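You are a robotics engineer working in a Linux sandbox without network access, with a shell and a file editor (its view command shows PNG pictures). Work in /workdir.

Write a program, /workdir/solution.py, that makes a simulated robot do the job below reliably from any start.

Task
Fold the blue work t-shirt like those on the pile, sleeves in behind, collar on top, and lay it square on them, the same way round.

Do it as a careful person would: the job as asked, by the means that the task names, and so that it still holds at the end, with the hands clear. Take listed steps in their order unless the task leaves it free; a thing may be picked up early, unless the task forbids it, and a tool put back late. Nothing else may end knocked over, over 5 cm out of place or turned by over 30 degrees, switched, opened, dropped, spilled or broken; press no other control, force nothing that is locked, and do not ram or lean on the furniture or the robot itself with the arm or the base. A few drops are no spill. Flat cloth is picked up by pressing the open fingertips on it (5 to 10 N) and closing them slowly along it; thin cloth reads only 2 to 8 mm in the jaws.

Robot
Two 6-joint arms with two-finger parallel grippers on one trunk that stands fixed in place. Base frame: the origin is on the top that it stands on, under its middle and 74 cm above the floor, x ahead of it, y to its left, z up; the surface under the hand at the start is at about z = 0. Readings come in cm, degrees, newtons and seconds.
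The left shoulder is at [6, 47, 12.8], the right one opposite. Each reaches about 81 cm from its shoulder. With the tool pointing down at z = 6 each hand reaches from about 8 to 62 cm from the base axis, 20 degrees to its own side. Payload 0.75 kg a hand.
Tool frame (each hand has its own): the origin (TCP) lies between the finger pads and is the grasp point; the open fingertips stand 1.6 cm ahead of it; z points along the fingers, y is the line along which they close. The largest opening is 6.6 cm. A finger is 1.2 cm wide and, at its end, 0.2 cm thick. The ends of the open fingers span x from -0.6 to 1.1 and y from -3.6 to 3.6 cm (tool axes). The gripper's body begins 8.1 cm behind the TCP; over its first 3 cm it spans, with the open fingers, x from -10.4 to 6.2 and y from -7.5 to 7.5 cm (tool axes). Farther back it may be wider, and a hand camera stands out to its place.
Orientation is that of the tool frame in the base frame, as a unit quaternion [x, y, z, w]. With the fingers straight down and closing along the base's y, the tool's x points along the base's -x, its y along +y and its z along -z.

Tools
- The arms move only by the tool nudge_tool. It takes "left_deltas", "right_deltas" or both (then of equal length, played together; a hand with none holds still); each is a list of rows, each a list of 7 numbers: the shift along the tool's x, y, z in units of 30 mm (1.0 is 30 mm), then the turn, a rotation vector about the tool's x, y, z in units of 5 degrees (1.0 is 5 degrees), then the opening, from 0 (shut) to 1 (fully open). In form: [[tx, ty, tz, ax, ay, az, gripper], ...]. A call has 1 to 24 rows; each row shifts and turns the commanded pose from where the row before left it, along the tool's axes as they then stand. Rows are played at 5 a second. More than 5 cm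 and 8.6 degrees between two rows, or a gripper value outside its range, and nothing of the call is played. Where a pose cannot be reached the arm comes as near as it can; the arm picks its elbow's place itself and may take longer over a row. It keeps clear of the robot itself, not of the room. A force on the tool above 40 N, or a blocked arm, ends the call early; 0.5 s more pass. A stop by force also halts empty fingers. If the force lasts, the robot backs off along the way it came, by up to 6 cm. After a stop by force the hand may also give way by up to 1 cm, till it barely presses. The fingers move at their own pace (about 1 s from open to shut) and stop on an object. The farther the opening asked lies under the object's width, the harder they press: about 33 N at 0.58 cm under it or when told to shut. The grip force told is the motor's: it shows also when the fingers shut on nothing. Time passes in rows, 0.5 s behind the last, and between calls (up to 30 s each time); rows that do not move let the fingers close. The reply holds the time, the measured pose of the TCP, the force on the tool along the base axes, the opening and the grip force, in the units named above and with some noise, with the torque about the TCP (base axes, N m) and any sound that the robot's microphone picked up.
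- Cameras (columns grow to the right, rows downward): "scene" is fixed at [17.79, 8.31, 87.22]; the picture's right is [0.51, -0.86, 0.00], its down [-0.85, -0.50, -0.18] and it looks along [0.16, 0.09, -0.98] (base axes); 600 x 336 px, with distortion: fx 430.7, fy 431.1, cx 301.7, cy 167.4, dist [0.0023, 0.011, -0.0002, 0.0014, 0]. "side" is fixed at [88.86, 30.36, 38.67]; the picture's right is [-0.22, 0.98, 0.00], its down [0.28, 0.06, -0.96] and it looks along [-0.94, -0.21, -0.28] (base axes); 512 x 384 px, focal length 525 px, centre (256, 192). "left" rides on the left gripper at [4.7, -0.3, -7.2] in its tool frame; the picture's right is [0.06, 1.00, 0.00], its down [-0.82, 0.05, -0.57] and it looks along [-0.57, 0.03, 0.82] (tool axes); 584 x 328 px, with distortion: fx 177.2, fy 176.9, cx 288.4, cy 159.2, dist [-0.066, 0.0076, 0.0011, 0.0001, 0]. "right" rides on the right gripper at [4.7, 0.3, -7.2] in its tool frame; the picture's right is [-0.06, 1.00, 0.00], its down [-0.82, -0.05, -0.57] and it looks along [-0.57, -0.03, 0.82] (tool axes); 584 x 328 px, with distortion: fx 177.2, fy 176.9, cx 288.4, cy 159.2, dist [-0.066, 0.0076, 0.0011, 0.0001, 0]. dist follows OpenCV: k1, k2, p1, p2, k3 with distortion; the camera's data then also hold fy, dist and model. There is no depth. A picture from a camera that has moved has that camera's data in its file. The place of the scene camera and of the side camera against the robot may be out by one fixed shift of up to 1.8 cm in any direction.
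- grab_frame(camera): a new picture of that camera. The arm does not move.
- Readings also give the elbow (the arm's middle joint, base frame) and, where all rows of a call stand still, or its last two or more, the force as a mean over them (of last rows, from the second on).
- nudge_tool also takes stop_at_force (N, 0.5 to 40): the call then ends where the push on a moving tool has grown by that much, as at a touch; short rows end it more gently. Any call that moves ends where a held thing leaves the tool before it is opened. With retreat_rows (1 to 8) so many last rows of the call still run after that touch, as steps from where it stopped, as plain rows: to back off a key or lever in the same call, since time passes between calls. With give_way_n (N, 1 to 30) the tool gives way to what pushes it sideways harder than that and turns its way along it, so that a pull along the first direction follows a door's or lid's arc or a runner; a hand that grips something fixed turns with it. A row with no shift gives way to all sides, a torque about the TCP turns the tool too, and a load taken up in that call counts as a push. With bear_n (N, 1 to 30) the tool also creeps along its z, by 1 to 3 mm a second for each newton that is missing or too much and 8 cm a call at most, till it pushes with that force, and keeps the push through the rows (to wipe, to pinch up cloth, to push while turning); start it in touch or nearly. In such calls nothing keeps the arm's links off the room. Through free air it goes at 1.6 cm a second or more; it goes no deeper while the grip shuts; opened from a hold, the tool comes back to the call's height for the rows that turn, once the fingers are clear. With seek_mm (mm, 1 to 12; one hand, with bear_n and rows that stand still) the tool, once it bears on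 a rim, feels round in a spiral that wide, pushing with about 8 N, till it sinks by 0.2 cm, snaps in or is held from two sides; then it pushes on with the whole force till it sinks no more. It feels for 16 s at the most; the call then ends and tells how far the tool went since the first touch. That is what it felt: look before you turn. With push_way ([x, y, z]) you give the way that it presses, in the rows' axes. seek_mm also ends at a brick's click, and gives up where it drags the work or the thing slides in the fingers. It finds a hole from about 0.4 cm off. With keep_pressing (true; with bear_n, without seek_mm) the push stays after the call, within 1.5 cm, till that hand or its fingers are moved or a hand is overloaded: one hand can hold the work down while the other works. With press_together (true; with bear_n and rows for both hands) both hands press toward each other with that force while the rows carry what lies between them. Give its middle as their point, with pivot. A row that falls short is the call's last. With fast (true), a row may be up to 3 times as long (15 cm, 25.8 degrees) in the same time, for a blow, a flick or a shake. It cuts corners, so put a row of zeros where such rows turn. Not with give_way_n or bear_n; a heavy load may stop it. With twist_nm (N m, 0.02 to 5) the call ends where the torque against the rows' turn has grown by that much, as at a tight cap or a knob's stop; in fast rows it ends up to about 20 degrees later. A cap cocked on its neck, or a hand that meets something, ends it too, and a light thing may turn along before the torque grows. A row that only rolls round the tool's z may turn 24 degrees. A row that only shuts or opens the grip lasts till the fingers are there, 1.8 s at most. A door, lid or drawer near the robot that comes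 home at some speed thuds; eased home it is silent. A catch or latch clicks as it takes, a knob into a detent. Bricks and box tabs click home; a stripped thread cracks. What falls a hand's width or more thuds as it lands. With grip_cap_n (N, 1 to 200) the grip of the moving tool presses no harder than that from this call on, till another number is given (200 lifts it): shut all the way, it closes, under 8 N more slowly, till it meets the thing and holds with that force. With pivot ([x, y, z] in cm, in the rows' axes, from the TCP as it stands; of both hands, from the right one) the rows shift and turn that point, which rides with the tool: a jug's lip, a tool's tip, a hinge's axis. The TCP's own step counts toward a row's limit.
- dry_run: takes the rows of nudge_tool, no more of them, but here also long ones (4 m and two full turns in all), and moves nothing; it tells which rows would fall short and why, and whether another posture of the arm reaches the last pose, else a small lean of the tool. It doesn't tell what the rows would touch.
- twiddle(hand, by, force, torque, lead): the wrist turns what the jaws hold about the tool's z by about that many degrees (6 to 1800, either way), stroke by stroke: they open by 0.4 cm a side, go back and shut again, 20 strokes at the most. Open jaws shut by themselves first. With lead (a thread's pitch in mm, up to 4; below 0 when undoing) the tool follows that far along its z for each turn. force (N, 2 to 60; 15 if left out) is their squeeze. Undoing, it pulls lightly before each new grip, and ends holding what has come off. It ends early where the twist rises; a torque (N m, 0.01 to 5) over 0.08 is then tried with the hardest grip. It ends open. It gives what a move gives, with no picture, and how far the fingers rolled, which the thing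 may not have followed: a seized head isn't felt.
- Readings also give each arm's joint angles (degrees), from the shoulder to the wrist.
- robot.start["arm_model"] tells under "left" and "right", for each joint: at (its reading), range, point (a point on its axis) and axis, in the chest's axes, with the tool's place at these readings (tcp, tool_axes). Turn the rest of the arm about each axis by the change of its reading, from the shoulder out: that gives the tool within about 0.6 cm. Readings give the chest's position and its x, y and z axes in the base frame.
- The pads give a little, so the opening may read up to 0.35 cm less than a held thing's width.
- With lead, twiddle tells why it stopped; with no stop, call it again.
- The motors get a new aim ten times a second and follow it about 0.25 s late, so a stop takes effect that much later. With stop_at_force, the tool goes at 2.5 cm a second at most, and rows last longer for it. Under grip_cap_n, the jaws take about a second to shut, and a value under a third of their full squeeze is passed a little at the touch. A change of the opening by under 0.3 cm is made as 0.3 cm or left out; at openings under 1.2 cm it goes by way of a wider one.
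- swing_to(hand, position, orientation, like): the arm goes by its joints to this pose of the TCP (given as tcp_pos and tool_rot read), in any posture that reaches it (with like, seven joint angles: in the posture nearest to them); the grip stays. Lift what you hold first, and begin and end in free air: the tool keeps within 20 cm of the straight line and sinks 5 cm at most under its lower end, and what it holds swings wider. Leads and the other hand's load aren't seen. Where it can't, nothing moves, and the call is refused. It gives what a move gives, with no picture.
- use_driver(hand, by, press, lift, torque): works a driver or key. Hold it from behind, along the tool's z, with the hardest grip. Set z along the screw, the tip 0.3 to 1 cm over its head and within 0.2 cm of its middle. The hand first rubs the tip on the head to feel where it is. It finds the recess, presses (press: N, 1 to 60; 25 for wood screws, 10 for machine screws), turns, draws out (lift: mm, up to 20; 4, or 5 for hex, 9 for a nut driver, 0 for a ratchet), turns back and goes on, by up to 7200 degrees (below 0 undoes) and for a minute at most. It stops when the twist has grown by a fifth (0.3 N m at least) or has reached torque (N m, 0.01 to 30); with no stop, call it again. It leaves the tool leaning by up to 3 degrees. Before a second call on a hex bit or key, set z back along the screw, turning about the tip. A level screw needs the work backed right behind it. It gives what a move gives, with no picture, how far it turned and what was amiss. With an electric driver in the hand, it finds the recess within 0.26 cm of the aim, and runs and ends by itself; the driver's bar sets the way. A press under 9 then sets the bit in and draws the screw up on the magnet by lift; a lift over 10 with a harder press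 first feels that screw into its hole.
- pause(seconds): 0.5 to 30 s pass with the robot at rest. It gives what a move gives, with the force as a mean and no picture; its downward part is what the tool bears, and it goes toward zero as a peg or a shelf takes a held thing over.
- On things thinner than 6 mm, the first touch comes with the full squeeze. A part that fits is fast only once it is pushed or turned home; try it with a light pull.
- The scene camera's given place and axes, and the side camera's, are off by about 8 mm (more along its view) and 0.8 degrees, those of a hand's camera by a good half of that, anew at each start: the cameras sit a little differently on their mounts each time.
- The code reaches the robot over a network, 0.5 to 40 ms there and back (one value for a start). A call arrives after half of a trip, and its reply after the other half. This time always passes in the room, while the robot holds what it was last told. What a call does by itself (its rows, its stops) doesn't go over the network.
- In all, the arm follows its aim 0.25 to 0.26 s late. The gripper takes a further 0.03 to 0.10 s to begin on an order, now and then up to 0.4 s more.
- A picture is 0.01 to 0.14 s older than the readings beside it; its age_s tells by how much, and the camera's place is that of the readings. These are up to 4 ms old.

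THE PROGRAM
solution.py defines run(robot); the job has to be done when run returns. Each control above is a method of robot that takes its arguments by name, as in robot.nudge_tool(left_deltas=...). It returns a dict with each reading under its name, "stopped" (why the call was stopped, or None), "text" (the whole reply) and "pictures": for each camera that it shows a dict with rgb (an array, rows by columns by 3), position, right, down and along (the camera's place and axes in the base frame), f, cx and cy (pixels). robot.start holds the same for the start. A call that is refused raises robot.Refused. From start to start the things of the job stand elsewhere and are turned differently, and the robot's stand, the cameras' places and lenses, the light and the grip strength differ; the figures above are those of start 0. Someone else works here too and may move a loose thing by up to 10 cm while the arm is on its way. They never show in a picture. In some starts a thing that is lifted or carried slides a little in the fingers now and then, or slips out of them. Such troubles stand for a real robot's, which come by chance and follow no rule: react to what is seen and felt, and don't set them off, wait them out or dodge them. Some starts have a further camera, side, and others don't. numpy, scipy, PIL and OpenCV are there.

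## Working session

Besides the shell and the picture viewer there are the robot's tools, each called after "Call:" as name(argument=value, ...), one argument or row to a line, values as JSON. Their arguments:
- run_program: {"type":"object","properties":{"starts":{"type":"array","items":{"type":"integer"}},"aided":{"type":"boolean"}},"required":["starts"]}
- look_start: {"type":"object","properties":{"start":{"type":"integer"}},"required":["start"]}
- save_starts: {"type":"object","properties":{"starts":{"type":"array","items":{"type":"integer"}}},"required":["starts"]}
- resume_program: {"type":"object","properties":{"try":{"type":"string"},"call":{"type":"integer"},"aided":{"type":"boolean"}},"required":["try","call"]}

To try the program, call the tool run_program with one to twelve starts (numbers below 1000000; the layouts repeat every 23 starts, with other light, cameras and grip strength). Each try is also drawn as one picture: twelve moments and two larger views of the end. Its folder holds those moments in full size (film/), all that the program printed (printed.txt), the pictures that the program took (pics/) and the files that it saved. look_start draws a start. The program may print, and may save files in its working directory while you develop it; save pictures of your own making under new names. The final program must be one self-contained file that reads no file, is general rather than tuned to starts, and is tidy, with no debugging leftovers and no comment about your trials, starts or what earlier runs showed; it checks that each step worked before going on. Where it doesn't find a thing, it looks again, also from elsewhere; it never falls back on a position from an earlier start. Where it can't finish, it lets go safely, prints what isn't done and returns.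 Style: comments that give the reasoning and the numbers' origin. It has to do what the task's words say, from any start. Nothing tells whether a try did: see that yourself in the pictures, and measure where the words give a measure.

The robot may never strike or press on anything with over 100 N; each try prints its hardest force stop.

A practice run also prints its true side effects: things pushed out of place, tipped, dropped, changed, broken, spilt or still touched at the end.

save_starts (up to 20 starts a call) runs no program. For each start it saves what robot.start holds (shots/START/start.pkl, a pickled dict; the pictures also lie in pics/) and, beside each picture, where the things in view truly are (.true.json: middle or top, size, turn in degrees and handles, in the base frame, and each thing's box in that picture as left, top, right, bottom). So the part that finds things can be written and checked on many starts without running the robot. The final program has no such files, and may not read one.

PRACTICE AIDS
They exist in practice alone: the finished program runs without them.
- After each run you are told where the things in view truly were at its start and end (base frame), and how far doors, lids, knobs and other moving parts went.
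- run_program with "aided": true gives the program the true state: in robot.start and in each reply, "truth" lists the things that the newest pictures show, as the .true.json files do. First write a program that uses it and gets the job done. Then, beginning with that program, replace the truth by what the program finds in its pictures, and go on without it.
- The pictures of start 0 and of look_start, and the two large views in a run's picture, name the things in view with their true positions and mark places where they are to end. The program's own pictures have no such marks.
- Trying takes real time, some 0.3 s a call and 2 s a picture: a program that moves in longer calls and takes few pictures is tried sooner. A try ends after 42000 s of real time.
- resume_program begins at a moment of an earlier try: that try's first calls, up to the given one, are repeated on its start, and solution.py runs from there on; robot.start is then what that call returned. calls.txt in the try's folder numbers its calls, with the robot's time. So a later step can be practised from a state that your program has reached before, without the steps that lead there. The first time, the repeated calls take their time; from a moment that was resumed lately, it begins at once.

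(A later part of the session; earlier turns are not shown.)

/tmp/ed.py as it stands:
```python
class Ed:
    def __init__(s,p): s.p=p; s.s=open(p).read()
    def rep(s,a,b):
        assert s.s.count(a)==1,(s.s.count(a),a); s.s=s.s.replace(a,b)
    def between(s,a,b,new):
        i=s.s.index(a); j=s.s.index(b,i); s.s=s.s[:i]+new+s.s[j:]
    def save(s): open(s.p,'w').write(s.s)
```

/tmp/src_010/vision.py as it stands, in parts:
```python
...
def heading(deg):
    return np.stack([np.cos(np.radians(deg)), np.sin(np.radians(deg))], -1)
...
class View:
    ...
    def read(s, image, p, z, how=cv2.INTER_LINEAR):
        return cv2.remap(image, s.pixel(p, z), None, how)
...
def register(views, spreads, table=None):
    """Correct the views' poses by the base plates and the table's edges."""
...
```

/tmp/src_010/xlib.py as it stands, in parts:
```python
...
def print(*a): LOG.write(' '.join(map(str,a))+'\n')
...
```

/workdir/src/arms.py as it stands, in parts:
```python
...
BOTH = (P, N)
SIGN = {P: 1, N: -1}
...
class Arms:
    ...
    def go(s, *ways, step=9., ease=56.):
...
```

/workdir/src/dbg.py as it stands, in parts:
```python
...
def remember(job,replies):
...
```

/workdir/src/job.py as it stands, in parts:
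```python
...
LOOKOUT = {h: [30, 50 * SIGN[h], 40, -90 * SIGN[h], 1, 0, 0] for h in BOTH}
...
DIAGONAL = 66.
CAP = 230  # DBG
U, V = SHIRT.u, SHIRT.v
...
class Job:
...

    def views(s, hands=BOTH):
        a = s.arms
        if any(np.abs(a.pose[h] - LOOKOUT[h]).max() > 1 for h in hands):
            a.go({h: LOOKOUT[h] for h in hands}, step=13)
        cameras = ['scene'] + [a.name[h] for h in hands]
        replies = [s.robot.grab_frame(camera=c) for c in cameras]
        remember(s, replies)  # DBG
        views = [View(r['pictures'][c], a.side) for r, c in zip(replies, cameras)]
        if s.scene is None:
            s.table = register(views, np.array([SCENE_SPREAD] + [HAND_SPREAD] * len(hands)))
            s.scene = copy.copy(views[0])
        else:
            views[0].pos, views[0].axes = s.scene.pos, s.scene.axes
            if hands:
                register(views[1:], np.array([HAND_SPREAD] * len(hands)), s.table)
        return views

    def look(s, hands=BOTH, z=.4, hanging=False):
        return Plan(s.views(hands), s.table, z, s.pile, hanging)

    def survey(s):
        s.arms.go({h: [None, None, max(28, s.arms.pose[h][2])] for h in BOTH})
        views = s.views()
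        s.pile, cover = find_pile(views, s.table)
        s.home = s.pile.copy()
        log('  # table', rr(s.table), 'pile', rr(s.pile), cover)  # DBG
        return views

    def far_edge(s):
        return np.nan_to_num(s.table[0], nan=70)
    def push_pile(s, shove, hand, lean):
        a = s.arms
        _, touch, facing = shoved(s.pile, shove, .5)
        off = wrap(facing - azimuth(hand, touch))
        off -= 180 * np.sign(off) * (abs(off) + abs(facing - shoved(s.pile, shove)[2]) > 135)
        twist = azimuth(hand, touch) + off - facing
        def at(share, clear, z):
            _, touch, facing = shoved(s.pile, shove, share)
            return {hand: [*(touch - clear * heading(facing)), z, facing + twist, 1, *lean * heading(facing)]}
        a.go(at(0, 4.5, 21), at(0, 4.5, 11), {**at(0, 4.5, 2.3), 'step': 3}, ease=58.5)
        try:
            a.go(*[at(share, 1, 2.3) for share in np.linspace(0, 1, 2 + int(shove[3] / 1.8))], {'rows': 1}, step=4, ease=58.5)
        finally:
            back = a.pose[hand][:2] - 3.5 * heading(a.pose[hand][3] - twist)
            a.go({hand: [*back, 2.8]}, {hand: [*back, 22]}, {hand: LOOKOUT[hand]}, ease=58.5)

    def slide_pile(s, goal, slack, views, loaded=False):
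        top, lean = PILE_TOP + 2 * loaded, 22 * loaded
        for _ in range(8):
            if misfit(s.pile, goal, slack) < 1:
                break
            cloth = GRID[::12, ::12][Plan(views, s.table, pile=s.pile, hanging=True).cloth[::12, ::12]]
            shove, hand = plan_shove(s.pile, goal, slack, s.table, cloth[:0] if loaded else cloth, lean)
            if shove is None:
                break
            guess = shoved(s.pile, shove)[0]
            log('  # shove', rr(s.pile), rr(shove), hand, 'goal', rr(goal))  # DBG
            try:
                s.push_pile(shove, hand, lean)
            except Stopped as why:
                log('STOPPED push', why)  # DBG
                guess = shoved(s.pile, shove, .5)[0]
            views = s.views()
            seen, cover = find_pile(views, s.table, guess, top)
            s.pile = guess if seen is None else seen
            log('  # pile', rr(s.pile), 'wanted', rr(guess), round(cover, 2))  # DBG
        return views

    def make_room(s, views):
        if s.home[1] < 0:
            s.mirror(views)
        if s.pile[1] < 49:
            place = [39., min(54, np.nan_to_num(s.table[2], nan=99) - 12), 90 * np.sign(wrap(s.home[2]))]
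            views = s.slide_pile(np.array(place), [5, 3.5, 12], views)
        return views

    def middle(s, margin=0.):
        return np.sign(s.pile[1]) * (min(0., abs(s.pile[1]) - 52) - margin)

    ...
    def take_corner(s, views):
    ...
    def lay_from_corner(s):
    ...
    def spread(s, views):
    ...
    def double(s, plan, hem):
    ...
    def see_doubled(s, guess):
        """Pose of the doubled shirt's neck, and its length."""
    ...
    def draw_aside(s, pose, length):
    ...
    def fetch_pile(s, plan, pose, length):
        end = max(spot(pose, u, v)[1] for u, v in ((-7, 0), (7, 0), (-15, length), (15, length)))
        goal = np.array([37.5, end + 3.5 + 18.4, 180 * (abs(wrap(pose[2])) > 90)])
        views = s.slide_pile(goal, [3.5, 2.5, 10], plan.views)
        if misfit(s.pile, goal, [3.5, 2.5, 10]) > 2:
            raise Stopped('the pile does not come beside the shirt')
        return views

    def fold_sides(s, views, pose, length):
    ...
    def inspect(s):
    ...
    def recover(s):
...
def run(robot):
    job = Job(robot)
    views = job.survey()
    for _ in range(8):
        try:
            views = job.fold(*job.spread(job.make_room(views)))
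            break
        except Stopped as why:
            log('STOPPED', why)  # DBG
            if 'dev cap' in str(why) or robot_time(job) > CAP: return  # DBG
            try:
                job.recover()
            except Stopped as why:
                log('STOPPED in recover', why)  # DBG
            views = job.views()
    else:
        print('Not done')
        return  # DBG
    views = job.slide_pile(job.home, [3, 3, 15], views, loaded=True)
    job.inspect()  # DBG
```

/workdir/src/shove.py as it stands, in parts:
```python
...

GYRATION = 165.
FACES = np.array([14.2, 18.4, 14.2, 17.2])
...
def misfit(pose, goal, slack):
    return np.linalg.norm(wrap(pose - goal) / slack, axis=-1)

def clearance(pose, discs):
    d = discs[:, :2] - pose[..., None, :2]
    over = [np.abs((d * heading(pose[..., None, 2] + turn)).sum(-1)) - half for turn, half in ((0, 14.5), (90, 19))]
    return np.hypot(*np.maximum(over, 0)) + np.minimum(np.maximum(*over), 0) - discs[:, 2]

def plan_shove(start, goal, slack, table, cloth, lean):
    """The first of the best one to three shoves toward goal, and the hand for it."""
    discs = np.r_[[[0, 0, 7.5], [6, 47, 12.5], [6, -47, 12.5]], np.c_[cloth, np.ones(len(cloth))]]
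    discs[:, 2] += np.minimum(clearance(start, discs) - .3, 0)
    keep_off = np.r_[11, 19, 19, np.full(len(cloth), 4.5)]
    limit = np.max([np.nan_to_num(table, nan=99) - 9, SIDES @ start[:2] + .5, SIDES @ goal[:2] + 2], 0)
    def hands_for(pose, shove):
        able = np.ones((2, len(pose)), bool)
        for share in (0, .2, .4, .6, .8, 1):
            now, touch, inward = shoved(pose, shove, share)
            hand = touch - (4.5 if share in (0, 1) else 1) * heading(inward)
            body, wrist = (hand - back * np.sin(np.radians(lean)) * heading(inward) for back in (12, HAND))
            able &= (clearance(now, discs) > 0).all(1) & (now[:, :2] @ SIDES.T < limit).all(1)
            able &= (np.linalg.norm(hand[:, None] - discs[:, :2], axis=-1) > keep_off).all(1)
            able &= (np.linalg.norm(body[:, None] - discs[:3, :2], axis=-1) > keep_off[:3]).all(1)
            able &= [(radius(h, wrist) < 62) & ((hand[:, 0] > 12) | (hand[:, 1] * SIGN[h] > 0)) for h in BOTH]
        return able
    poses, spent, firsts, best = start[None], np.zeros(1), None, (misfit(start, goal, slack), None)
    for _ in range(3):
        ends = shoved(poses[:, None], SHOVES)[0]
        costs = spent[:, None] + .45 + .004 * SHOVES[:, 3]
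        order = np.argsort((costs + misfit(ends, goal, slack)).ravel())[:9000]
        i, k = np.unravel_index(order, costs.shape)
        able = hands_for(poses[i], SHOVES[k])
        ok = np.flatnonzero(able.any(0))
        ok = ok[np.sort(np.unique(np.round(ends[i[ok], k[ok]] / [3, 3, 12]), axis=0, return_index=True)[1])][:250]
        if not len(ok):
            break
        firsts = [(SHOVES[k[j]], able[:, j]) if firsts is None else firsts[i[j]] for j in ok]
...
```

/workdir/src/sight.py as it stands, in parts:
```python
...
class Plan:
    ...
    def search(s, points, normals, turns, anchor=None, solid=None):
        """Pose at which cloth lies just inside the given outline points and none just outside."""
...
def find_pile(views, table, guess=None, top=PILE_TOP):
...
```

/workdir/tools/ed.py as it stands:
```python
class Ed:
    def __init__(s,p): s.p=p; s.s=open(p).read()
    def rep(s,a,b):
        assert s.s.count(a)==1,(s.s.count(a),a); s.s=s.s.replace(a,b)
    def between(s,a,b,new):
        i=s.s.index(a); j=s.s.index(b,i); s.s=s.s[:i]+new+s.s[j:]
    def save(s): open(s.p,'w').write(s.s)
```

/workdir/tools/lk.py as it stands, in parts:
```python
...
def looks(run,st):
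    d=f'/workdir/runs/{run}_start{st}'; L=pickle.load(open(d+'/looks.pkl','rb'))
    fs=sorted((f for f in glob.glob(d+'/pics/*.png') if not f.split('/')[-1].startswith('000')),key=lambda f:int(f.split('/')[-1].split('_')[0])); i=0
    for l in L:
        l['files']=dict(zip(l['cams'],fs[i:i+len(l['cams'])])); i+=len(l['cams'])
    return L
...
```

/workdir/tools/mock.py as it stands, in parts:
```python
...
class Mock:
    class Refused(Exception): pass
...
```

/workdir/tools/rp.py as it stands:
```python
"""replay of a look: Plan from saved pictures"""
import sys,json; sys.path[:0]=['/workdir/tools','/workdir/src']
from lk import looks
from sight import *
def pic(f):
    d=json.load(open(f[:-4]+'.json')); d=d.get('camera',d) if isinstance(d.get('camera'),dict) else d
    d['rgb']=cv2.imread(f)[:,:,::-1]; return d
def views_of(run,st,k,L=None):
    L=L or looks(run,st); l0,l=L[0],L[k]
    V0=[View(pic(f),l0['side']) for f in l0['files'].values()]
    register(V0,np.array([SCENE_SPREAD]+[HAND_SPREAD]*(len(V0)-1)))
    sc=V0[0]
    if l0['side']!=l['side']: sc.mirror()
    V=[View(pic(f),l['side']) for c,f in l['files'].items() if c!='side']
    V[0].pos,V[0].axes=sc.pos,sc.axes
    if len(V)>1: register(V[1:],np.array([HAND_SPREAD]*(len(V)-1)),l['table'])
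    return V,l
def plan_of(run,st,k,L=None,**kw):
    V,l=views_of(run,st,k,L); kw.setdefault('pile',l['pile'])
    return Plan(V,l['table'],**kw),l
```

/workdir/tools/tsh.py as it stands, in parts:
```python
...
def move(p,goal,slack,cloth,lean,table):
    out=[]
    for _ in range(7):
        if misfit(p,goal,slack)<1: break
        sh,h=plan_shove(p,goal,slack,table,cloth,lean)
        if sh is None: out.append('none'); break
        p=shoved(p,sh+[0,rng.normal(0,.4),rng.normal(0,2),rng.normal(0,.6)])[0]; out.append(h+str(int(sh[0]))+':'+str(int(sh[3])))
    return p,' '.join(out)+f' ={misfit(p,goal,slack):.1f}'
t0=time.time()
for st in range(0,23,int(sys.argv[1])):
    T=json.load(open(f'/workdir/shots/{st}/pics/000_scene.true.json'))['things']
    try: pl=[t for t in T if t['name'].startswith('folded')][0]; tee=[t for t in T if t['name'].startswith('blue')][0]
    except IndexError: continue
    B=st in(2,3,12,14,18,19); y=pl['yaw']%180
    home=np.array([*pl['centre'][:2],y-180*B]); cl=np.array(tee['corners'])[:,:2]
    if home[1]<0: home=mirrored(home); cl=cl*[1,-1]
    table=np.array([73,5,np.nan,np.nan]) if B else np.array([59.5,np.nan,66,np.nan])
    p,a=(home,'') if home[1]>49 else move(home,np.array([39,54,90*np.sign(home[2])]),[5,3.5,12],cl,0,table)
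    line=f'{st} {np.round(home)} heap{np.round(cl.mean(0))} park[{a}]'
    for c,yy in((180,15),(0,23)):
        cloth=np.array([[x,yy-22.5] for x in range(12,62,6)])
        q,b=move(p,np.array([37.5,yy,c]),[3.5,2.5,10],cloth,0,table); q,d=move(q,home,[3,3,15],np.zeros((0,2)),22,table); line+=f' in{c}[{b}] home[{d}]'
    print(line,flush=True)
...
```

View /workdir/out/a.png

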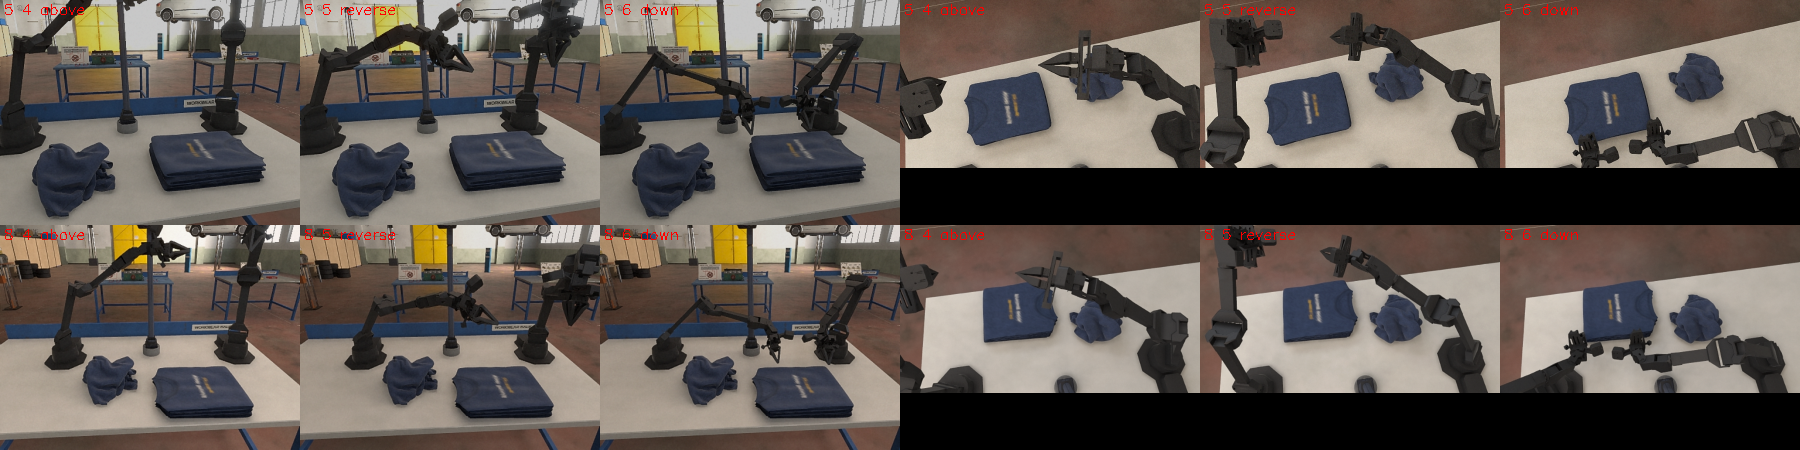

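```bash
cd /workdir; python3 - <<'E'
import sys; sys.path.insert(0,'tools')
from ed import Ed
e=Ed('src/shove.py')
e.rep("GYRATION = 165.","GYRATION = 178.")
e.rep("limit = np.max([np.nan_to_num(table, nan=99) - 9, SIDES @ start[:2] + .5, SIDES @ goal[:2] + 2], 0)","""edges = np.nan_to_num(table, nan=99)
    limit = np.max([edges - [16, 9, 9, 9], SIDES @ start[:2] + .5, SIDES @ goal[:2] + 2], 0)""")
e.rep("(4.5 if share in (0, 1) else 1)","(4 if share in (0, 1) else 1)")
e.rep("""            able &= (np.linalg.norm(hand[:, None]""","""            able &= (hand @ SIDES.T + 3.3 * np.abs(heading(inward + 90) @ SIDES.T) < edges + 1).all(1)
            able &= (np.linalg.norm(hand[:, None]""")
e.rep("+ .45 + .004","+ .55 + .004")
e.save()
e=Ed('src/job.py')
e.rep("a.go(at(0, 4.5, 21), at(0, 4.5, 11), {**at(0, 4.5, 2.3), 'step': 3}, ease=58.5)","a.go(at(0, 4, 21), at(0, 4, 11), {**at(0, 4, 2.3), 'step': 3}, ease=57)")
e.rep("{'rows': 1}, step=4, ease=58.5)\n        finally","{'rows': 1}, step=4, ease=57)\n        finally")
e.rep("{hand: LOOKOUT[hand]}, ease=58.5)","{hand: LOOKOUT[hand]}, ease=57)")
e.rep("3.5 * heading(a.pose[hand][3] - twist)","3 * heading(a.pose[hand][3] - twist)")
e.rep("np.array([37.5, end","np.array([36.5, end")
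e.rep("[3, 3, 15]","[3.2, 3.2, 18]")
e.save()
e=Ed('tools/tsh.py')
e.rep("np.array([59.5,np.nan,66,np.nan])","np.array([TB[st][0],np.nan,TB[st][2],np.nan])")
e.rep("t0=time.time()","""t0=time.time()
import glob,re
TB={}
for f in sorted(glob.glob('/workdir/runs/0*/log.txt')):
    m=re.search(r'# table (\\[[^]]*\\])',open(f).read())
    if m:
        t=eval(m[1],{'nan':np.nan}); k=int(f.split('start')[-1].split('/')[0])%23
        if k not in TB or not np.isnan(t[2]): TB[k]=t
print({k:(v[0],v[2]) for k,v in sorted(TB.items())})
for k in range(23): TB.setdefault(k,[54.5,0,66,0])""")
e.s=e.s.replace('37.5','36.5').replace('[3,3,15]','[3.2,3.2,18]').replace("heap{np.round(cl.mean(0))} ","")
e.save()
E
python3 tools/tsh.py 1
```

```text
{0: (58.9, nan), 1: (59.7, 69.5), 2: (73.8, nan), 3: (nan, nan), 4: (59.1, nan), 5: (59.5, 69.6), 7: (59.3, nan), 8: (54.7, 65.0), 9: (59.2, nan), 10: (59.4, nan), 11: (59.5, 69.8), 12: (73.1, 64.7), 13: (59.9, 69.9), 14: (nan, 64.6), 15: (54.2, 64.7), 16: (59.4, nan), 18: (nan, 64.5), 19: (nan, nan), 21: (59.0, nan)}
0 [37. 61. 93.] park[] in180[P2:22 P2:16 P1:10 =0.7] home[N3:6 P3:10 P3:32 P0:8 P2:6 =0.3] in0[P2:22 P2:16 P2:4 P0:4 =0.2] home[P2:8 P0:20 P0:22 =0.6]
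1 [33. 24. 82.] park[P0:32 none =1.3] in180[none =19.2] home[none =10.4] in0[none =15.3] home[none =10.4]
2 [ 30.  15. -74.] park[P1:10 P2:24 P2:14 =0.4] in180[P0:28 P1:12 =0.3] home[P2:6 P0:16 N2:6 =0.1] in0[P0:18 P3:22 =0.6] home[P3:20 N2:14 =0.4]
3 [ 31.  23. -79.] park[P1:16 P2:28 =0.4] in180[P0:10 P0:38 =0.3] home[P0:12 P2:14 =0.3] in0[P0:20 P3:20 none =1.2] home[P3:18 N2:20 P3:4 =0.3]
4 [37. 54. 95.] park[] in180[P2:16 P2:16 P1:10 =0.2] home[N3:4 P3:24 P2:22 P0:2 P0:4 P0:26 =0.4] in0[P2:16 P2:2 P2:20 P0:6 =0.2] home[P2:10 P0:18 P0:10 P0:10 =0.5]
5 [31. 20. 78.] park[P3:8 P0:36 =0.8] in180[none =18.5] home[none =11.1] in0[none =15.0] home[none =11.1]
7 [ 36.  34. 102.] park[P0:20 =0.6] in180[P2:12 P2:20 P1:10 P2:8 =0.3] home[N3:22 P1:8 P3:4 none =1.3] in0[P2:18 P2:12 P0:6 P2:6 =0.5] home[P3:8 P2:10 P0:18 P0:8 none =1.5]
8 [29. 16. 82.] park[P0:6 P0:32 P0:4 =0.5] in180[none =17.7] home[none =12.4] in0[none =15.5] home[none =12.4]
9 [30. 21. 73.] park[P0:28 P0:6 =0.6] in180[P2:22 P2:8 P1:10 =0.7] home[P1:16 N0:8 N0:14 =0.6] in0[P2:14 P2:20 =1.0] home[P0:10 P2:14 =0.2]
10 [36. 28. 88.] park[P0:26 =0.6] in180[P2:16 P2:16 P1:10 P2:4 =0.4] home[P1:16 N0:18 P0:12 =0.4] in0[P2:4 P2:8 P2:24 P0:4 =0.1] home[P2:10 P0:12 =0.6]
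11 [29. 18. 85.] park[P3:14 P0:36 =0.6] in180[none =17.8] home[none =12.0] in0[none =15.7] home[none =12.0]
12 [ 27.  14. -88.] park[P1:12 P2:38 =0.3] in180[P0:28 P1:12 =0.5] home[P0:14 N2:8 P0:4 =0.4] in0[P0:20 P3:22 =0.8] home[P3:24 N2:16 =0.4]
13 [ 35.  22. 102.] park[P3:10 P0:28 =0.9] in180[P2:6 P2:22 P1:14 =0.5] home[P2:6 P1:4 N0:12 =0.1] in0[P2:2 P2:22 P2:8 P0:8 P2:4 =0.5] home[P0:6 P2:14 N0:8 =0.1]
14 [ 29.  18. -87.] park[P1:10 P2:32 =0.1] in180[P0:30 P1:12 =0.8] home[P0:14 N2:10 N2:2 =0.3] in0[P0:20 P3:20 =0.9] home[P3:20 N2:16 =0.4]
15 [31. 17. 99.] park[P3:8 P0:34 =0.7] in180[none =18.4] home[none =11.9] in0[none =14.8] home[none =11.9]
16 [36. 63. 89.] park[] in180[P2:22 P1:28 =0.8] home[N3:10 P3:32 P0:10 =0.5] in0[P2:14 P2:8 P2:24 =0.9] home[P2:8 P0:34 P0:12 =0.6]
17 [32. 24. 98.] park[P2:8 P0:26 P0:10 =0.5] in180[none =17.8] home[none =9.3] in0[none =14.6] home[none =9.3]
18 [ 25.  22. -86.] park[P1:20 P2:16 P2:10 =0.3] in180[P0:32 P1:8 =0.1] home[P0:14 N2:10 =0.6] in0[P0:18 P3:20 P2:6 =0.2] home[P1:18 P3:12 P3:14 =0.2]
19 [ 28.  18. -88.] park[P1:12 P2:28 P2:6 =0.2] in180[P0:10 P0:38 P2:2 =0.6] home[P0:14 N2:8 =0.7] in0[P0:20 P3:18 =0.8] home[P3:20 N2:16 =0.3]
20 [ 31.  24. 102.] park[P3:8 P0:28 =0.5] in180[none =17.4] home[none =9.3] in0[none =14.9] home[none =9.3]
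21 [36. 63. 97.] park[] in180[P2:22 P2:16 P1:14 P2:4 =0.4] home[N3:12 P3:20 P3:18 P0:8 P2:6 =0.3] in0[P2:28 P0:6 P2:20 P0:4 =0.4] home[P2:6 P0:22 P0:20 =0.6]
22 [34. 20. 77.] park[P0:14 P0:22 =0.3] in180[none =18.3] home[none =11.0] in0[none =15.6] home[none =11.0]
76.60568261146545
```

```bash
cd /workdir; python3 - <<'E'
import sys; sys.path.insert(0,'tools')
from ed import Ed
e=Ed('src/shove.py')
e.rep("edges - [16, 9, 9, 9], SIDES @ start[:2] + .5, SIDES @ goal[:2] + 2]","edges - [16, 9, 16.5, 16.5], SIDES @ start[:2] + .5, SIDES @ goal[:2] + 1]")
e.rep("able &= (hand @ SIDES.T + 3.3 * np.abs(heading(inward + 90) @ SIDES.T) < edges + 1).all(1)","able &= (touch @ SIDES.T + 3.3 * np.abs(heading(inward + 90) @ SIDES.T) < edges - .5).all(1)")
e.save()
e=Ed('src/job.py')
e.rep("{**at(0, 4, 2.3), 'step': 3}, ease=57)","{**at(0, 4, 4.2), 'step': 3}, ease=57)")
e.rep("a.go({hand: [*back, 2.8]}, {hand: [*back, 22]}","a.go({hand: [*back, 4]}, {hand: [*back, 22]}")
e.rep("nan=99) - 12), 90","nan=99) - 17.7), 90")
e.rep("[5, 3.5, 12], views","[5, 2.5, 12], views")
e.rep("return np.sign(s.pile[1]) * (min(0., abs(s.pile[1]) - 52) - margin)","return np.sign(s.pile[1]) * min(np.clip(abs(s.pile[1]) - 51, -3, 0), -margin)")
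e.rep("""            shove, hand = plan_shove(s.pile, goal, slack, s.table, cloth[:0] if loaded else cloth, lean)
            if shove is None:
                break
""","""            shove, hand = plan_shove(s.pile, goal, slack, s.table, cloth[:0] if loaded else cloth, lean)
            if shove is None and misfit(s.pile, goal, slack) > 1.6:
                shove, hand = plan_shove(s.pile, goal, slack, s.table + 5, cloth[:0], lean / 2)
            if shove is None:
                break
""")
e.save()
e=Ed('tools/tsh.py')
e.rep("np.array([39,54,90*np.sign(home[2])]),[5,3.5,12]","np.array([39,min(54,np.nan_to_num(table[2],nan=99)-17.7),90*np.sign(home[2])]),[5,2.5,12]")
e.rep("np.array([73,5,np.nan,np.nan])","np.array([73,5,64.6,np.nan])")
e.rep("for k in range(23): TB.setdefault(k,[54.5,0,66,0])","for k in range(23): TB.setdefault(k,[59.5,0,69.5,0])")
e.rep("        if sh is None: out","        if sh is None and misfit(p,goal,slack)>1.6: out.append('!'); sh,h=plan_shove(p,goal,slack,table+5,cloth[:0],lean/2)\n        if sh is None: out")
e.save()
E
python3 tools/tsh.py 1 | tail -n +2; grep -h "# table" runs/018_start{12,14,18,19}/log.txt runs/013_start{2,3,14,19}/log.txt
```

```text
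0 [37. 61. 93.] park[] in180[P2:22 P2:16 P1:10 =0.7] home[N3:6 P3:10 P3:32 P0:8 P2:6 =0.3] in0[P2:38 P0:10 P2:6 =0.2] home[P2:10 P0:14 P2:2 P0:24 P0:10 =0.3]
1 [33. 24. 82.] park[P0:30 P2:8 P0:6 =0.2] in180[P2:26 P1:14 P2:6 =0.2] home[P1:12 N0:10 N0:10 =0.8] in0[P2:28 P0:6 P2:6 =0.4] home[P2:14 P0:10 =0.5]
2 [ 30.  15. -74.] park[P1:10 P2:30 =0.3] in180[P0:30 P1:6 =0.5] home[P0:14 N2:16 P0:6 =0.2] in0[P0:18 P3:16 P2:4 =0.3] home[P3:12 N2:8 =0.3]
3 [ 31.  23. -79.] park[P1:8 P2:22 =0.6] in180[P0:26 P1:8 =0.7] home[P0:14 P2:16 =0.1] in0[P0:14 P1:8 P3:24 =0.5] home[P1:14 P3:18 =0.4]
4 [37. 54. 95.] park[] in180[P2:16 P2:12 P1:12 =0.8] home[N3:14 P1:4 P3:18 P0:4 P0:8 =0.3] in0[P2:32 P0:8 P2:6 =0.9] home[P3:10 P0:26 P0:18 =0.4]
5 [31. 20. 78.] park[P3:8 P0:6 P0:28 =0.7] in180[P2:18 P2:12 P1:10 =0.3] home[P1:22 N0:26 =0.2] in0[P2:28 P0:8 P2:8 =0.5] home[P2:12 N0:8 =0.3]
7 [ 36.  34. 102.] park[P0:20 =0.8] in180[P2:16 P1:28 P2:6 =0.7] home[N3:18 ! none =1.9] in0[P2:14 P2:20 P0:6 P2:4 =0.2] home[P2:10 P0:18 ! none =1.7]
8 [29. 16. 82.] park[P0:10 P0:24 =0.6] in180[P2:14 P2:14 P1:10 P2:12 =0.5] home[P1:16 N0:18 =0.5] in0[P2:6 P2:18 P0:6 P2:2 =0.5] home[P3:6 P2:12 N0:6 =0.3]
9 [30. 21. 73.] park[P0:28 P0:8 =0.3] in180[P2:16 P1:26 P2:6 =0.3] home[P1:14 N0:22 =0.7] in0[P2:32 P0:8 P2:6 =0.1] home[P0:4 P2:12 P0:2 =0.5]
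10 [36. 28. 88.] park[P0:26 =0.5] in180[P2:34 P0:24 P1:26 =0.7] home[P1:14 N0:26 none =1.2] in0[P2:32 P0:10 P2:6 =0.5] home[P0:6 P2:8 P0:6 =0.4]
11 [29. 18. 85.] park[P3:14 P0:34 =0.7] in180[P2:26 P1:14 =0.3] home[P1:6 N0:12 =0.3] in0[P2:30 P0:12 P2:8 P3:4 =0.3] home[P2:18 N0:8 =0.3]
12 [ 27.  14. -88.] park[P1:6 P2:34 =0.4] in180[P0:28 P2:4 P1:8 =0.7] home[N2:4 P0:18 N2:12 =0.3] in0[P0:20 P3:12 P2:6 =0.5] home[P3:20 N2:14 =0.4]
13 [ 35.  22. 102.] park[P0:14 P0:20 =0.8] in180[P2:30 P1:20 P2:16 P1:2 =0.4] home[P2:6 P1:12 N0:18 =0.3] in0[P2:22 P0:4 P2:18 P0:4 =0.2] home[P0:6 P2:26 N0:22 =0.3]
14 [ 29.  18. -87.] park[P1:18 P2:22 P3:4 =0.2] in180[P0:22 P1:12 =0.6] home[P0:12 N2:8 =0.8] in0[P0:16 P3:18 P0:8 =0.5] home[P3:14 N2:12 =0.3]
15 [31. 17. 99.] park[P2:8 P0:18 P0:22 =0.2] in180[P2:18 P2:8 P0:4 P1:12 P2:6 =0.3] home[P1:12 N0:16 =0.6] in0[P2:6 P2:20 P0:6 P2:6 P0:6 =0.1] home[P2:18 P0:14 P2:6 =0.3]
16 [36. 63. 89.] park[] in180[P2:22 P2:4 P1:26 =0.7] home[N3:22 P3:18 P0:10 =0.5] in0[P2:20 P2:26 P0:4 =0.1] home[P2:6 P0:8 P0:36 =0.6]
17 [32. 24. 98.] park[P3:12 P0:26 =0.9] in180[P2:14 P2:14 P0:12 P1:22 =0.8] home[P1:20 N0:30 P3:8 =0.8] in0[P2:14 P2:20 P0:6 =0.3] home[P2:18 P0:14 =0.2]
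18 [ 25.  22. -86.] park[P1:18 P2:22 =0.2] in180[P0:36 P2:6 =0.7] home[P0:16 N2:14 P1:2 P3:8 =0.2] in0[P0:18 P3:16 P2:4 =0.2] home[P1:12 P3:18 =0.5]
19 [ 28.  18. -88.] park[P1:10 P2:32 =0.7] in180[P0:36 P2:8 =0.8] home[P0:18 N2:12 =0.5] in0[P0:16 P3:22 P0:4 =0.1] home[P3:22 N2:20 =0.4]
20 [ 31.  24. 102.] park[P3:8 P0:26 =0.6] in180[P2:22 P1:20 P2:8 =0.4] home[P1:6 N0:16 =0.4] in0[P2:22 P2:8 P0:8 P2:6 =0.7] home[P2:16 P3:2 N0:12 =0.2]
21 [36. 63. 97.] park[] in180[P2:40 P0:12 P1:22 =0.5] home[N3:6 P3:38 P0:12 P2:4 =0.4] in0[P2:28 P2:12 P0:8 P2:8 =0.5] home[P2:6 P0:36 P0:10 =0.4]
22 [34. 20. 77.] park[P3:6 P0:34 =0.5] in180[P2:22 P0:10 P1:26 =0.5] home[P1:14 N0:20 =0.2] in0[P2:14 P2:14 P0:6 P2:8 =0.4] home[P0:8 P2:10 =0.2]
101.11325764656067
  # table [73.1, 4.9, nan, 64.7] pile [26.7, -13.1, -92.2] 1.0
  # table [nan, 4.9, nan, 64.6] pile [28.1, -18.1, -93.3] 1.0
  # table [nan, 4.8, nan, 64.5] pile [24.5, -21.6, -93.9] 1.0
  # table [nan, 4.7, nan, 64.8] pile [27.4, -17.2, -91.9] 1.0
  # table [73.8, 4.7, nan, 64.9] pile [29.5, -14.9, -105.9] 1.0
  # table [nan, 4.9, nan, nan] pile [30.7, -22.8, -100.9] 1.0
  # table [nan, 4.9, nan, 64.6] pile [28.1, -18.1, -93.3] 1.0
  # table [nan, 4.7, nan, 64.8] pile [27.4, -17.2, -91.9] 1.0
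```

```bash
cd /workdir; python3 - <<'E'
import sys; sys.path.insert(0,'tools')
from ed import Ed
e=Ed('src/shove.py')
e.rep("np.minimum(clearance(start, discs) - .3, 0)","np.minimum(np.minimum(clearance(start, discs), clearance(goal, discs)) - .8, 0)")
e.save()
e=Ed('src/job.py')
e.between("    def views(s, hands=BOTH):","    def look(s",'''    def shoot(s, hands, lean=0):
        a, poses = s.arms, {h: LOOKOUT[h][:6] + [lean * SIGN[h]] for h in hands}
        if any(np.abs(a.pose[h] - poses[h]).max() > 1 for h in hands):
            a.go(poses, step=13)
        cameras = ['scene'] * (not lean) + [a.name[h] for h in hands]
        replies = [s.robot.grab_frame(camera=c) for c in cameras]
        remember(s, replies)  # DBG
        return [View(r['pictures'][c], a.side) for r, c in zip(replies, cameras)]

    def views(s, hands=BOTH):
        views = s.shoot(hands)
        views[0].pos, views[0].axes = s.scene.pos, s.scene.axes
        if hands:
            register(views[1:], np.array([HAND_SPREAD] * len(hands)), s.table)
        return views

''')
e.rep("""        views = s.views()
        s.pile, cover = find_pile(views, s.table)
""","""        outward = s.shoot(BOTH, 22)
        views = s.shoot(BOTH) + outward
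        s.table = register(views, np.array([SCENE_SPREAD] + [HAND_SPREAD] * 4))
        s.scene = copy.copy(views[0])
        s.pile, cover = find_pile(views, s.table)
""")
e.rep("cover)  # DBG\n        return views\n\n    def far_edge","cover, [v.marks for v in views])  # DBG\n        return views\n\n    def far_edge")
e.save()
E
cat > tools/m2.py <<'E'
"""code-path check with stored pictures"""
import sys; sys.path[:0]=['/workdir/tools','/workdir/src']
from mock import *
d='/tmp/mock_start1'; os.system(f'rm -rf {d}; mkdir -p {d}'); os.chdir(d)
from rp import pic,looks
import job as J
from job import *
A=looks('016','5'); B=looks('013','5')
class M(Mock):
    cur=A[1]
    def grab_frame(s,camera):
        if camera=='side': raise s.Refused('no')
        return {'pictures':{camera:pic(s.cur['files'][camera])},'truth':s.truth}
r=M(5); j=Job(r); v=j.survey(); j.pile=np.array([40.6,54,85.4]); j.home=np.array([30.5,19.8,78.5])
plan,hem=j.spread(v); g=j.double(plan,hem); r.cur=A[4]
J.PACKET_LENGTH=32
_,pose,length=j.see_doubled(g); j.draw_aside(pose,length)
j.pile=np.array([36.5,15,180.]); j.fold_sides(_.views,pose+[0,-17,0],length); r.cur=A[8]; j.inspect()
r.cur=B[0]; j.pile=np.array([40.6,54,85.4]); log('front'); j.take_corner(j.views())
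print([ (k,l['tag']) for k,l in enumerate(B)])
try: j.lay_from_corner()
except Stopped as w: print(w)
j.recover()
E
python3 tools/m2.py; grep -v truth /tmp/mock_start1/log.txt | sed 's/ e\[[^]]*\] F\[[^]]*\]//g' | cut -c1-200 | head -62
```

```text
[(0, None), (1, None), (2, None), (3, 'heap'), (4, 'hang'), (5, 'tail'), (6, 'lobe'), (7, 'tuck'), (8, 'tuck'), (9, 'strip'), (10, 'hang'), (11, 'packet'), (12, None), (13, 'above'), (14, 'down'), (15, 'done'), (16, 'end'), (17, None), (18, None), (19, None)]
the corners are not found
t=0.7 w=0 n=1 P[39.6, 46.9, 28.0, -0.0] t0 o6.6 N[27.0, -32.0, 36.1, 0.2] t0 o6.6
t=2.4 w=0 n=6 P[30.0, 50.0, 40.0, -90.0] t22 o6.6 N[30.0, -50.0, 40.0, 90.0] t22 o6.6
t=3.1 w=0 n=1 P[30.0, 50.0, 40.0, -90.0] t4 o6.6 N[30.0, -50.0, 40.0, 90.0] t4 o6.6
  # table [59.5, nan, nan, nan] pile [40.6, 54.4, 86.2] 0.9711538553237915 [(7, 1), (7, 1), (6, 1), (7, 1), (6, 1)]
  # ink 25.1875 12.875
  # 1 laid {'hem': [26.71, 34.5, 1.84], 'top': [27.85, 36.18, 3.12], 'shares': [0.98, 1.0], 'ink': [1.0, -16.6], 'near': [-22.1, -22.9]} area 3012 dots []
  # 1 tuck {} area 3012 dots [[9.5, -2.4], [50.8, -1.0]]
t=7.2 w=2 n=18 P[9.5, 2.4, 1.0, -1.8] t0 o0.25 N[50.8, 1.0, 1.1, 9.0] t30 o0.25
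t=12.5 w=2 n=25 P[9.6, -25.7, 40.0, -5.0] t89 o0.25 N[51.2, -29.3, 40.0, 5.9] t29 o0.25
t=13.2 w=2 n=25 P[9.6, -25.7, 40.0, -5.0] t89 o0.25 N[51.2, -29.3, 40.0, 5.9] t29 o0.25
  # 2 hang
t=16.9 w=2 n=16 P[12.8, 11.0, 3.0, -5.0] t0 o0.25 N[54.4, 7.4, 3.0, 5.9] t44 o0.25
t=18.8 w=2 n=7 P[12.8, 11.0, 15.0, -5.0] t0 o2.97 N[54.4, 7.4, 15.0, 5.9] t50 o2.97
t=20.7 w=2 n=7 P[30.0, 50.0, 40.0, -90.0] t4 o6.6 N[30.0, -50.0, 40.0, 90.0] t4 o6.6
  # ink 26.0625 13.1875
  # 3 doubled {'pose': [30.67, -21.41, 175.49], 'top': [-0.33, 3.03], 'turn': -1.0, 'share': 0.83, 'length': 31.91, 'left': [-50.5, -49.7, -25.9], 'right': [23.8, 24.3, 21.9]} area 1590 dots []
t=24.6 w=3 n=17 N[31.5, -10.4, 1.0, 85.5] t0 o0.25
t=26.9 w=3 n=9 N[35.5, -29.3, 2.2, 85.5] t0 o0.25
t=28.8 w=3 n=7 N[35.5, -29.3, 14.2, 85.5] t0 o2.97
  # ink 0.0 0.0
  # ink 0.0 0.0
  # 3 ready {'pose': [30.67, -38.41, 175.49], 'pile': [36.5, 15.0, 180.0], 'ink': []} area 2415 dots [[18.1, -7.6], [16.6, -26.3]]
t=33.3 w=3 n=20 P[18.1, -7.6, 1.2, -94.5] t8 o0.25 N[16.6, -26.3, 1.5, 85.5] t8 o0.25
t=34.8 w=3 n=5 P[18.1, -7.3, 3.2, -94.5] t8 o2.97 N[16.6, -26.5, 3.5, 85.5] t8 o2.97
t=37.9 w=3 n=13 P[18.1, -7.6, 1.0, -94.5] t8 o0.25 N[16.6, -26.3, 1.3, 85.5] t8 o0.25
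t=39.4 w=3 n=5 P[18.1, -7.3, 3.0, -94.5] t8 o2.97 N[16.6, -26.5, 3.3, 85.5] t8 o2.97
t=42.5 w=3 n=13 P[18.1, -7.6, 0.8, -94.5] t8 o0.25 N[16.6, -26.3, 1.2, 85.5] t8 o0.25
t=47.8 w=3 n=26 P[27.5, 27.5, 56.9, -90.0] t49 o0.25 N[27.5, 7.9, 56.9, 90.0] t89 o0.25
t=48.7 w=3 n=26 P[27.5, 27.5, 56.9, -90.0] t49 o0.25 N[27.5, 7.9, 56.9, 90.0] t89 o0.25
  # 4 above
t=51.2 w=3 n=10 P[48.5, 27.5, 36.9, -90.0] t20 o0.25 N[48.5, 7.9, 36.9, 90.0] t71 o0.25
  # 5 reverse
t=54.5 w=3 n=14 P[24.1, 27.5, 8.7, -90.0] t51 o0.25 N[24.1, 7.9, 8.7, 90.0] t51 o0.25
  # 6 down
t=56.4 w=3 n=7 P[21.0, 27.9, 19.2, -90.0] t51 o2.97 N[21.0, 7.5, 19.2, 90.0] t51 o2.97
t=57.9 w=3 n=5 P[30.0, 50.0, 40.0, -90.0] t4 o6.6 N[30.0, -50.0, 40.0, 90.0] t4 o6.6
  # ink 0.0 9.9375
  # 7 done {'pile': [36.5, 15.0, 180.0], 'ink': []} area 1804 dots []
  # 8 end
front
  # corner [45.6, 2.5, 348.1] 0.95
  # 9 heap {} area 1361 dots [[44.1, 4.7], [43.9, -10.5]]
t=61.8 w=5 n=17 P[44.1, 4.7, 1.0, -54.4] t3 o0.25
t=63.3 w=5 n=5 P[44.1, 4.7, 25.0, -54.4] t27 o0.25
t=65.6 w=5 n=9 P[30.0, 50.0, 40.0, -90.0] t4 o6.6 N[28.0, -24.0, 77.0, 46.3] t116 o0.25
t=69.3 w=5 n=16 N[34.0, -40.0, 49.0, 14.0] t31 o0.25
  # 10 tail {} area 1376 dots [[37.3, 30.1]]
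t=72.6 w=5 n=14 P[37.3, 30.1, 1.1, -79.3] t0 o0.25
t=74.9 w=5 n=9 P[36.0, 32.0, 52.0, -26.6] t45 o0.25 N[36.0, -22.0, 52.0, 39.8] t52 o0.25
t=75.6 w=5 n=1 P[36.0, 34.2, 52.0, -26.6] t44 o0.25 N[36.0, -24.2, 52.0, 39.8] t50 o0.25
t=76.3 w=5 n=1 P[36.0, 36.5, 52.0, -26.6] t44 o0.25 N[36.0, -26.5, 52.0, 39.8] t49 o0.25
t=77.0 w=5 n=1 P[36.0, 38.8, 52.0, -26.6] t43 o0.25 N[36.0, -28.8, 52.0, 39.8] t48 o0.25
t=77.7 w=5 n=1 P[36.0, 41.0, 52.0, -26.6] t42 o0.25 N[36.0, -31.0, 52.0, 39.8] t46 o0.25
t=78.4 w=5 n=1 P[36.0, 43.2, 52.0, -26.6] t42 o0.25 N[36.0, -33.2, 52.0, 39.8] t45 o0.25
  # span 76.5
t=82.7 w=5 n=19 P[66.5, 44.2, 6.0, -26.6] t16 o0.25 N[66.5, -32.2, 6.0, 39.8] t20 o0.25
  # 11 lobe1 {'pose': [16.37, 2.44, 66.2], 'share': 0.64} area 1515 dots [[15.9, -16.2]]
  # 11 lobe2 {'pose': [40.55, 3.6, 45.44], 'share': 0.48} area 1515 dots [[33.5, -13.6]]
t=84.8 w=5 n=8 P[40.0, 44.2, 54.0, -26.6] t52 o0.25 N[40.0, -32.2, 54.0, 39.8] t56 o0.25
t=88.5 w=5 n=16 P[34.0, 42.7, 46.0, -26.6] t18 o0.25 N[34.0, -30.7, 46.0, 39.8] t25 o0.25
t=92.8 w=5 n=19 P[66.5, 44.2, 6.0, -26.6] t16 o0.25 N[66.5, -32.2, 6.0, 39.8] t20 o0.25
  # 12 lobe1 {'pose': [16.37, 2.44, 66.2], 'share': 0.64} area 1515 dots [[15.9, -16.2]]Traceback (most recent call last):
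  File "/workdir/tools/m2.py", line 23, in <module>
    j.recover()
    ~~~~~~~~~^^
  File "/workdir/src/job.py", line 410, in recover
    a.release([h], up=max(0, 16 - a.pose[h][2]))
    ~~~~~~~~~^^^^^^^^^^^^^^^^^^^^^^^^^^^^^^^^^^^
  File "/workdir/src/arms.py", line 166, in release
    s.go({**back(.1), 'rows': 1}, {**back(.5), 'rows': 3}, back(min(up, 4)), *[back(4, up - 4)][:up > 4], step=4.5, ease=58.8)
                                                                              ~~~~~~~~~~~~~~~~~^^^^^^^^^
TypeError: slice indices must be integers or None or have an __index__ method
```

```bash
cd /workdir; sed -i 's/\*\[back(4, up - 4)\]\[:up > 4\]/*[back(4, up - 4)] * int(up > 4)/' src/arms.py; sed -i 's/^CAP = 230/CAP = 200/' src/job.py; python3 tools/m2.py | tail -1; tail -3 /tmp/mock_start1/log.txt | cut -c1-150; cat > solution.py <<'E'
import sys; sys.path.insert(0,'/workdir/src')
from job import *
E
```

```text
dev cap
t=236.9 w=11 n=28 N[31.1, 14.0, 32.6, 67.6] t61 e[-0.0, -0.0, 0.0] F[-0.0, -0.0, 0.0] o0.25
t=238.2 w=11 n=28 N[30.0, 14.0, 12.0, 68.5] t34 e[-0.0, -0.0, 0.0] F[-0.0, -0.0, 0.0] o0.25
t=240.1 w=11 n=7 N[30.0, 14.0, 24.0, 68.5] t39 e[-0.0, -0.0, 0.0] F[-0.0, -0.0, 0.0] o2.97
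```

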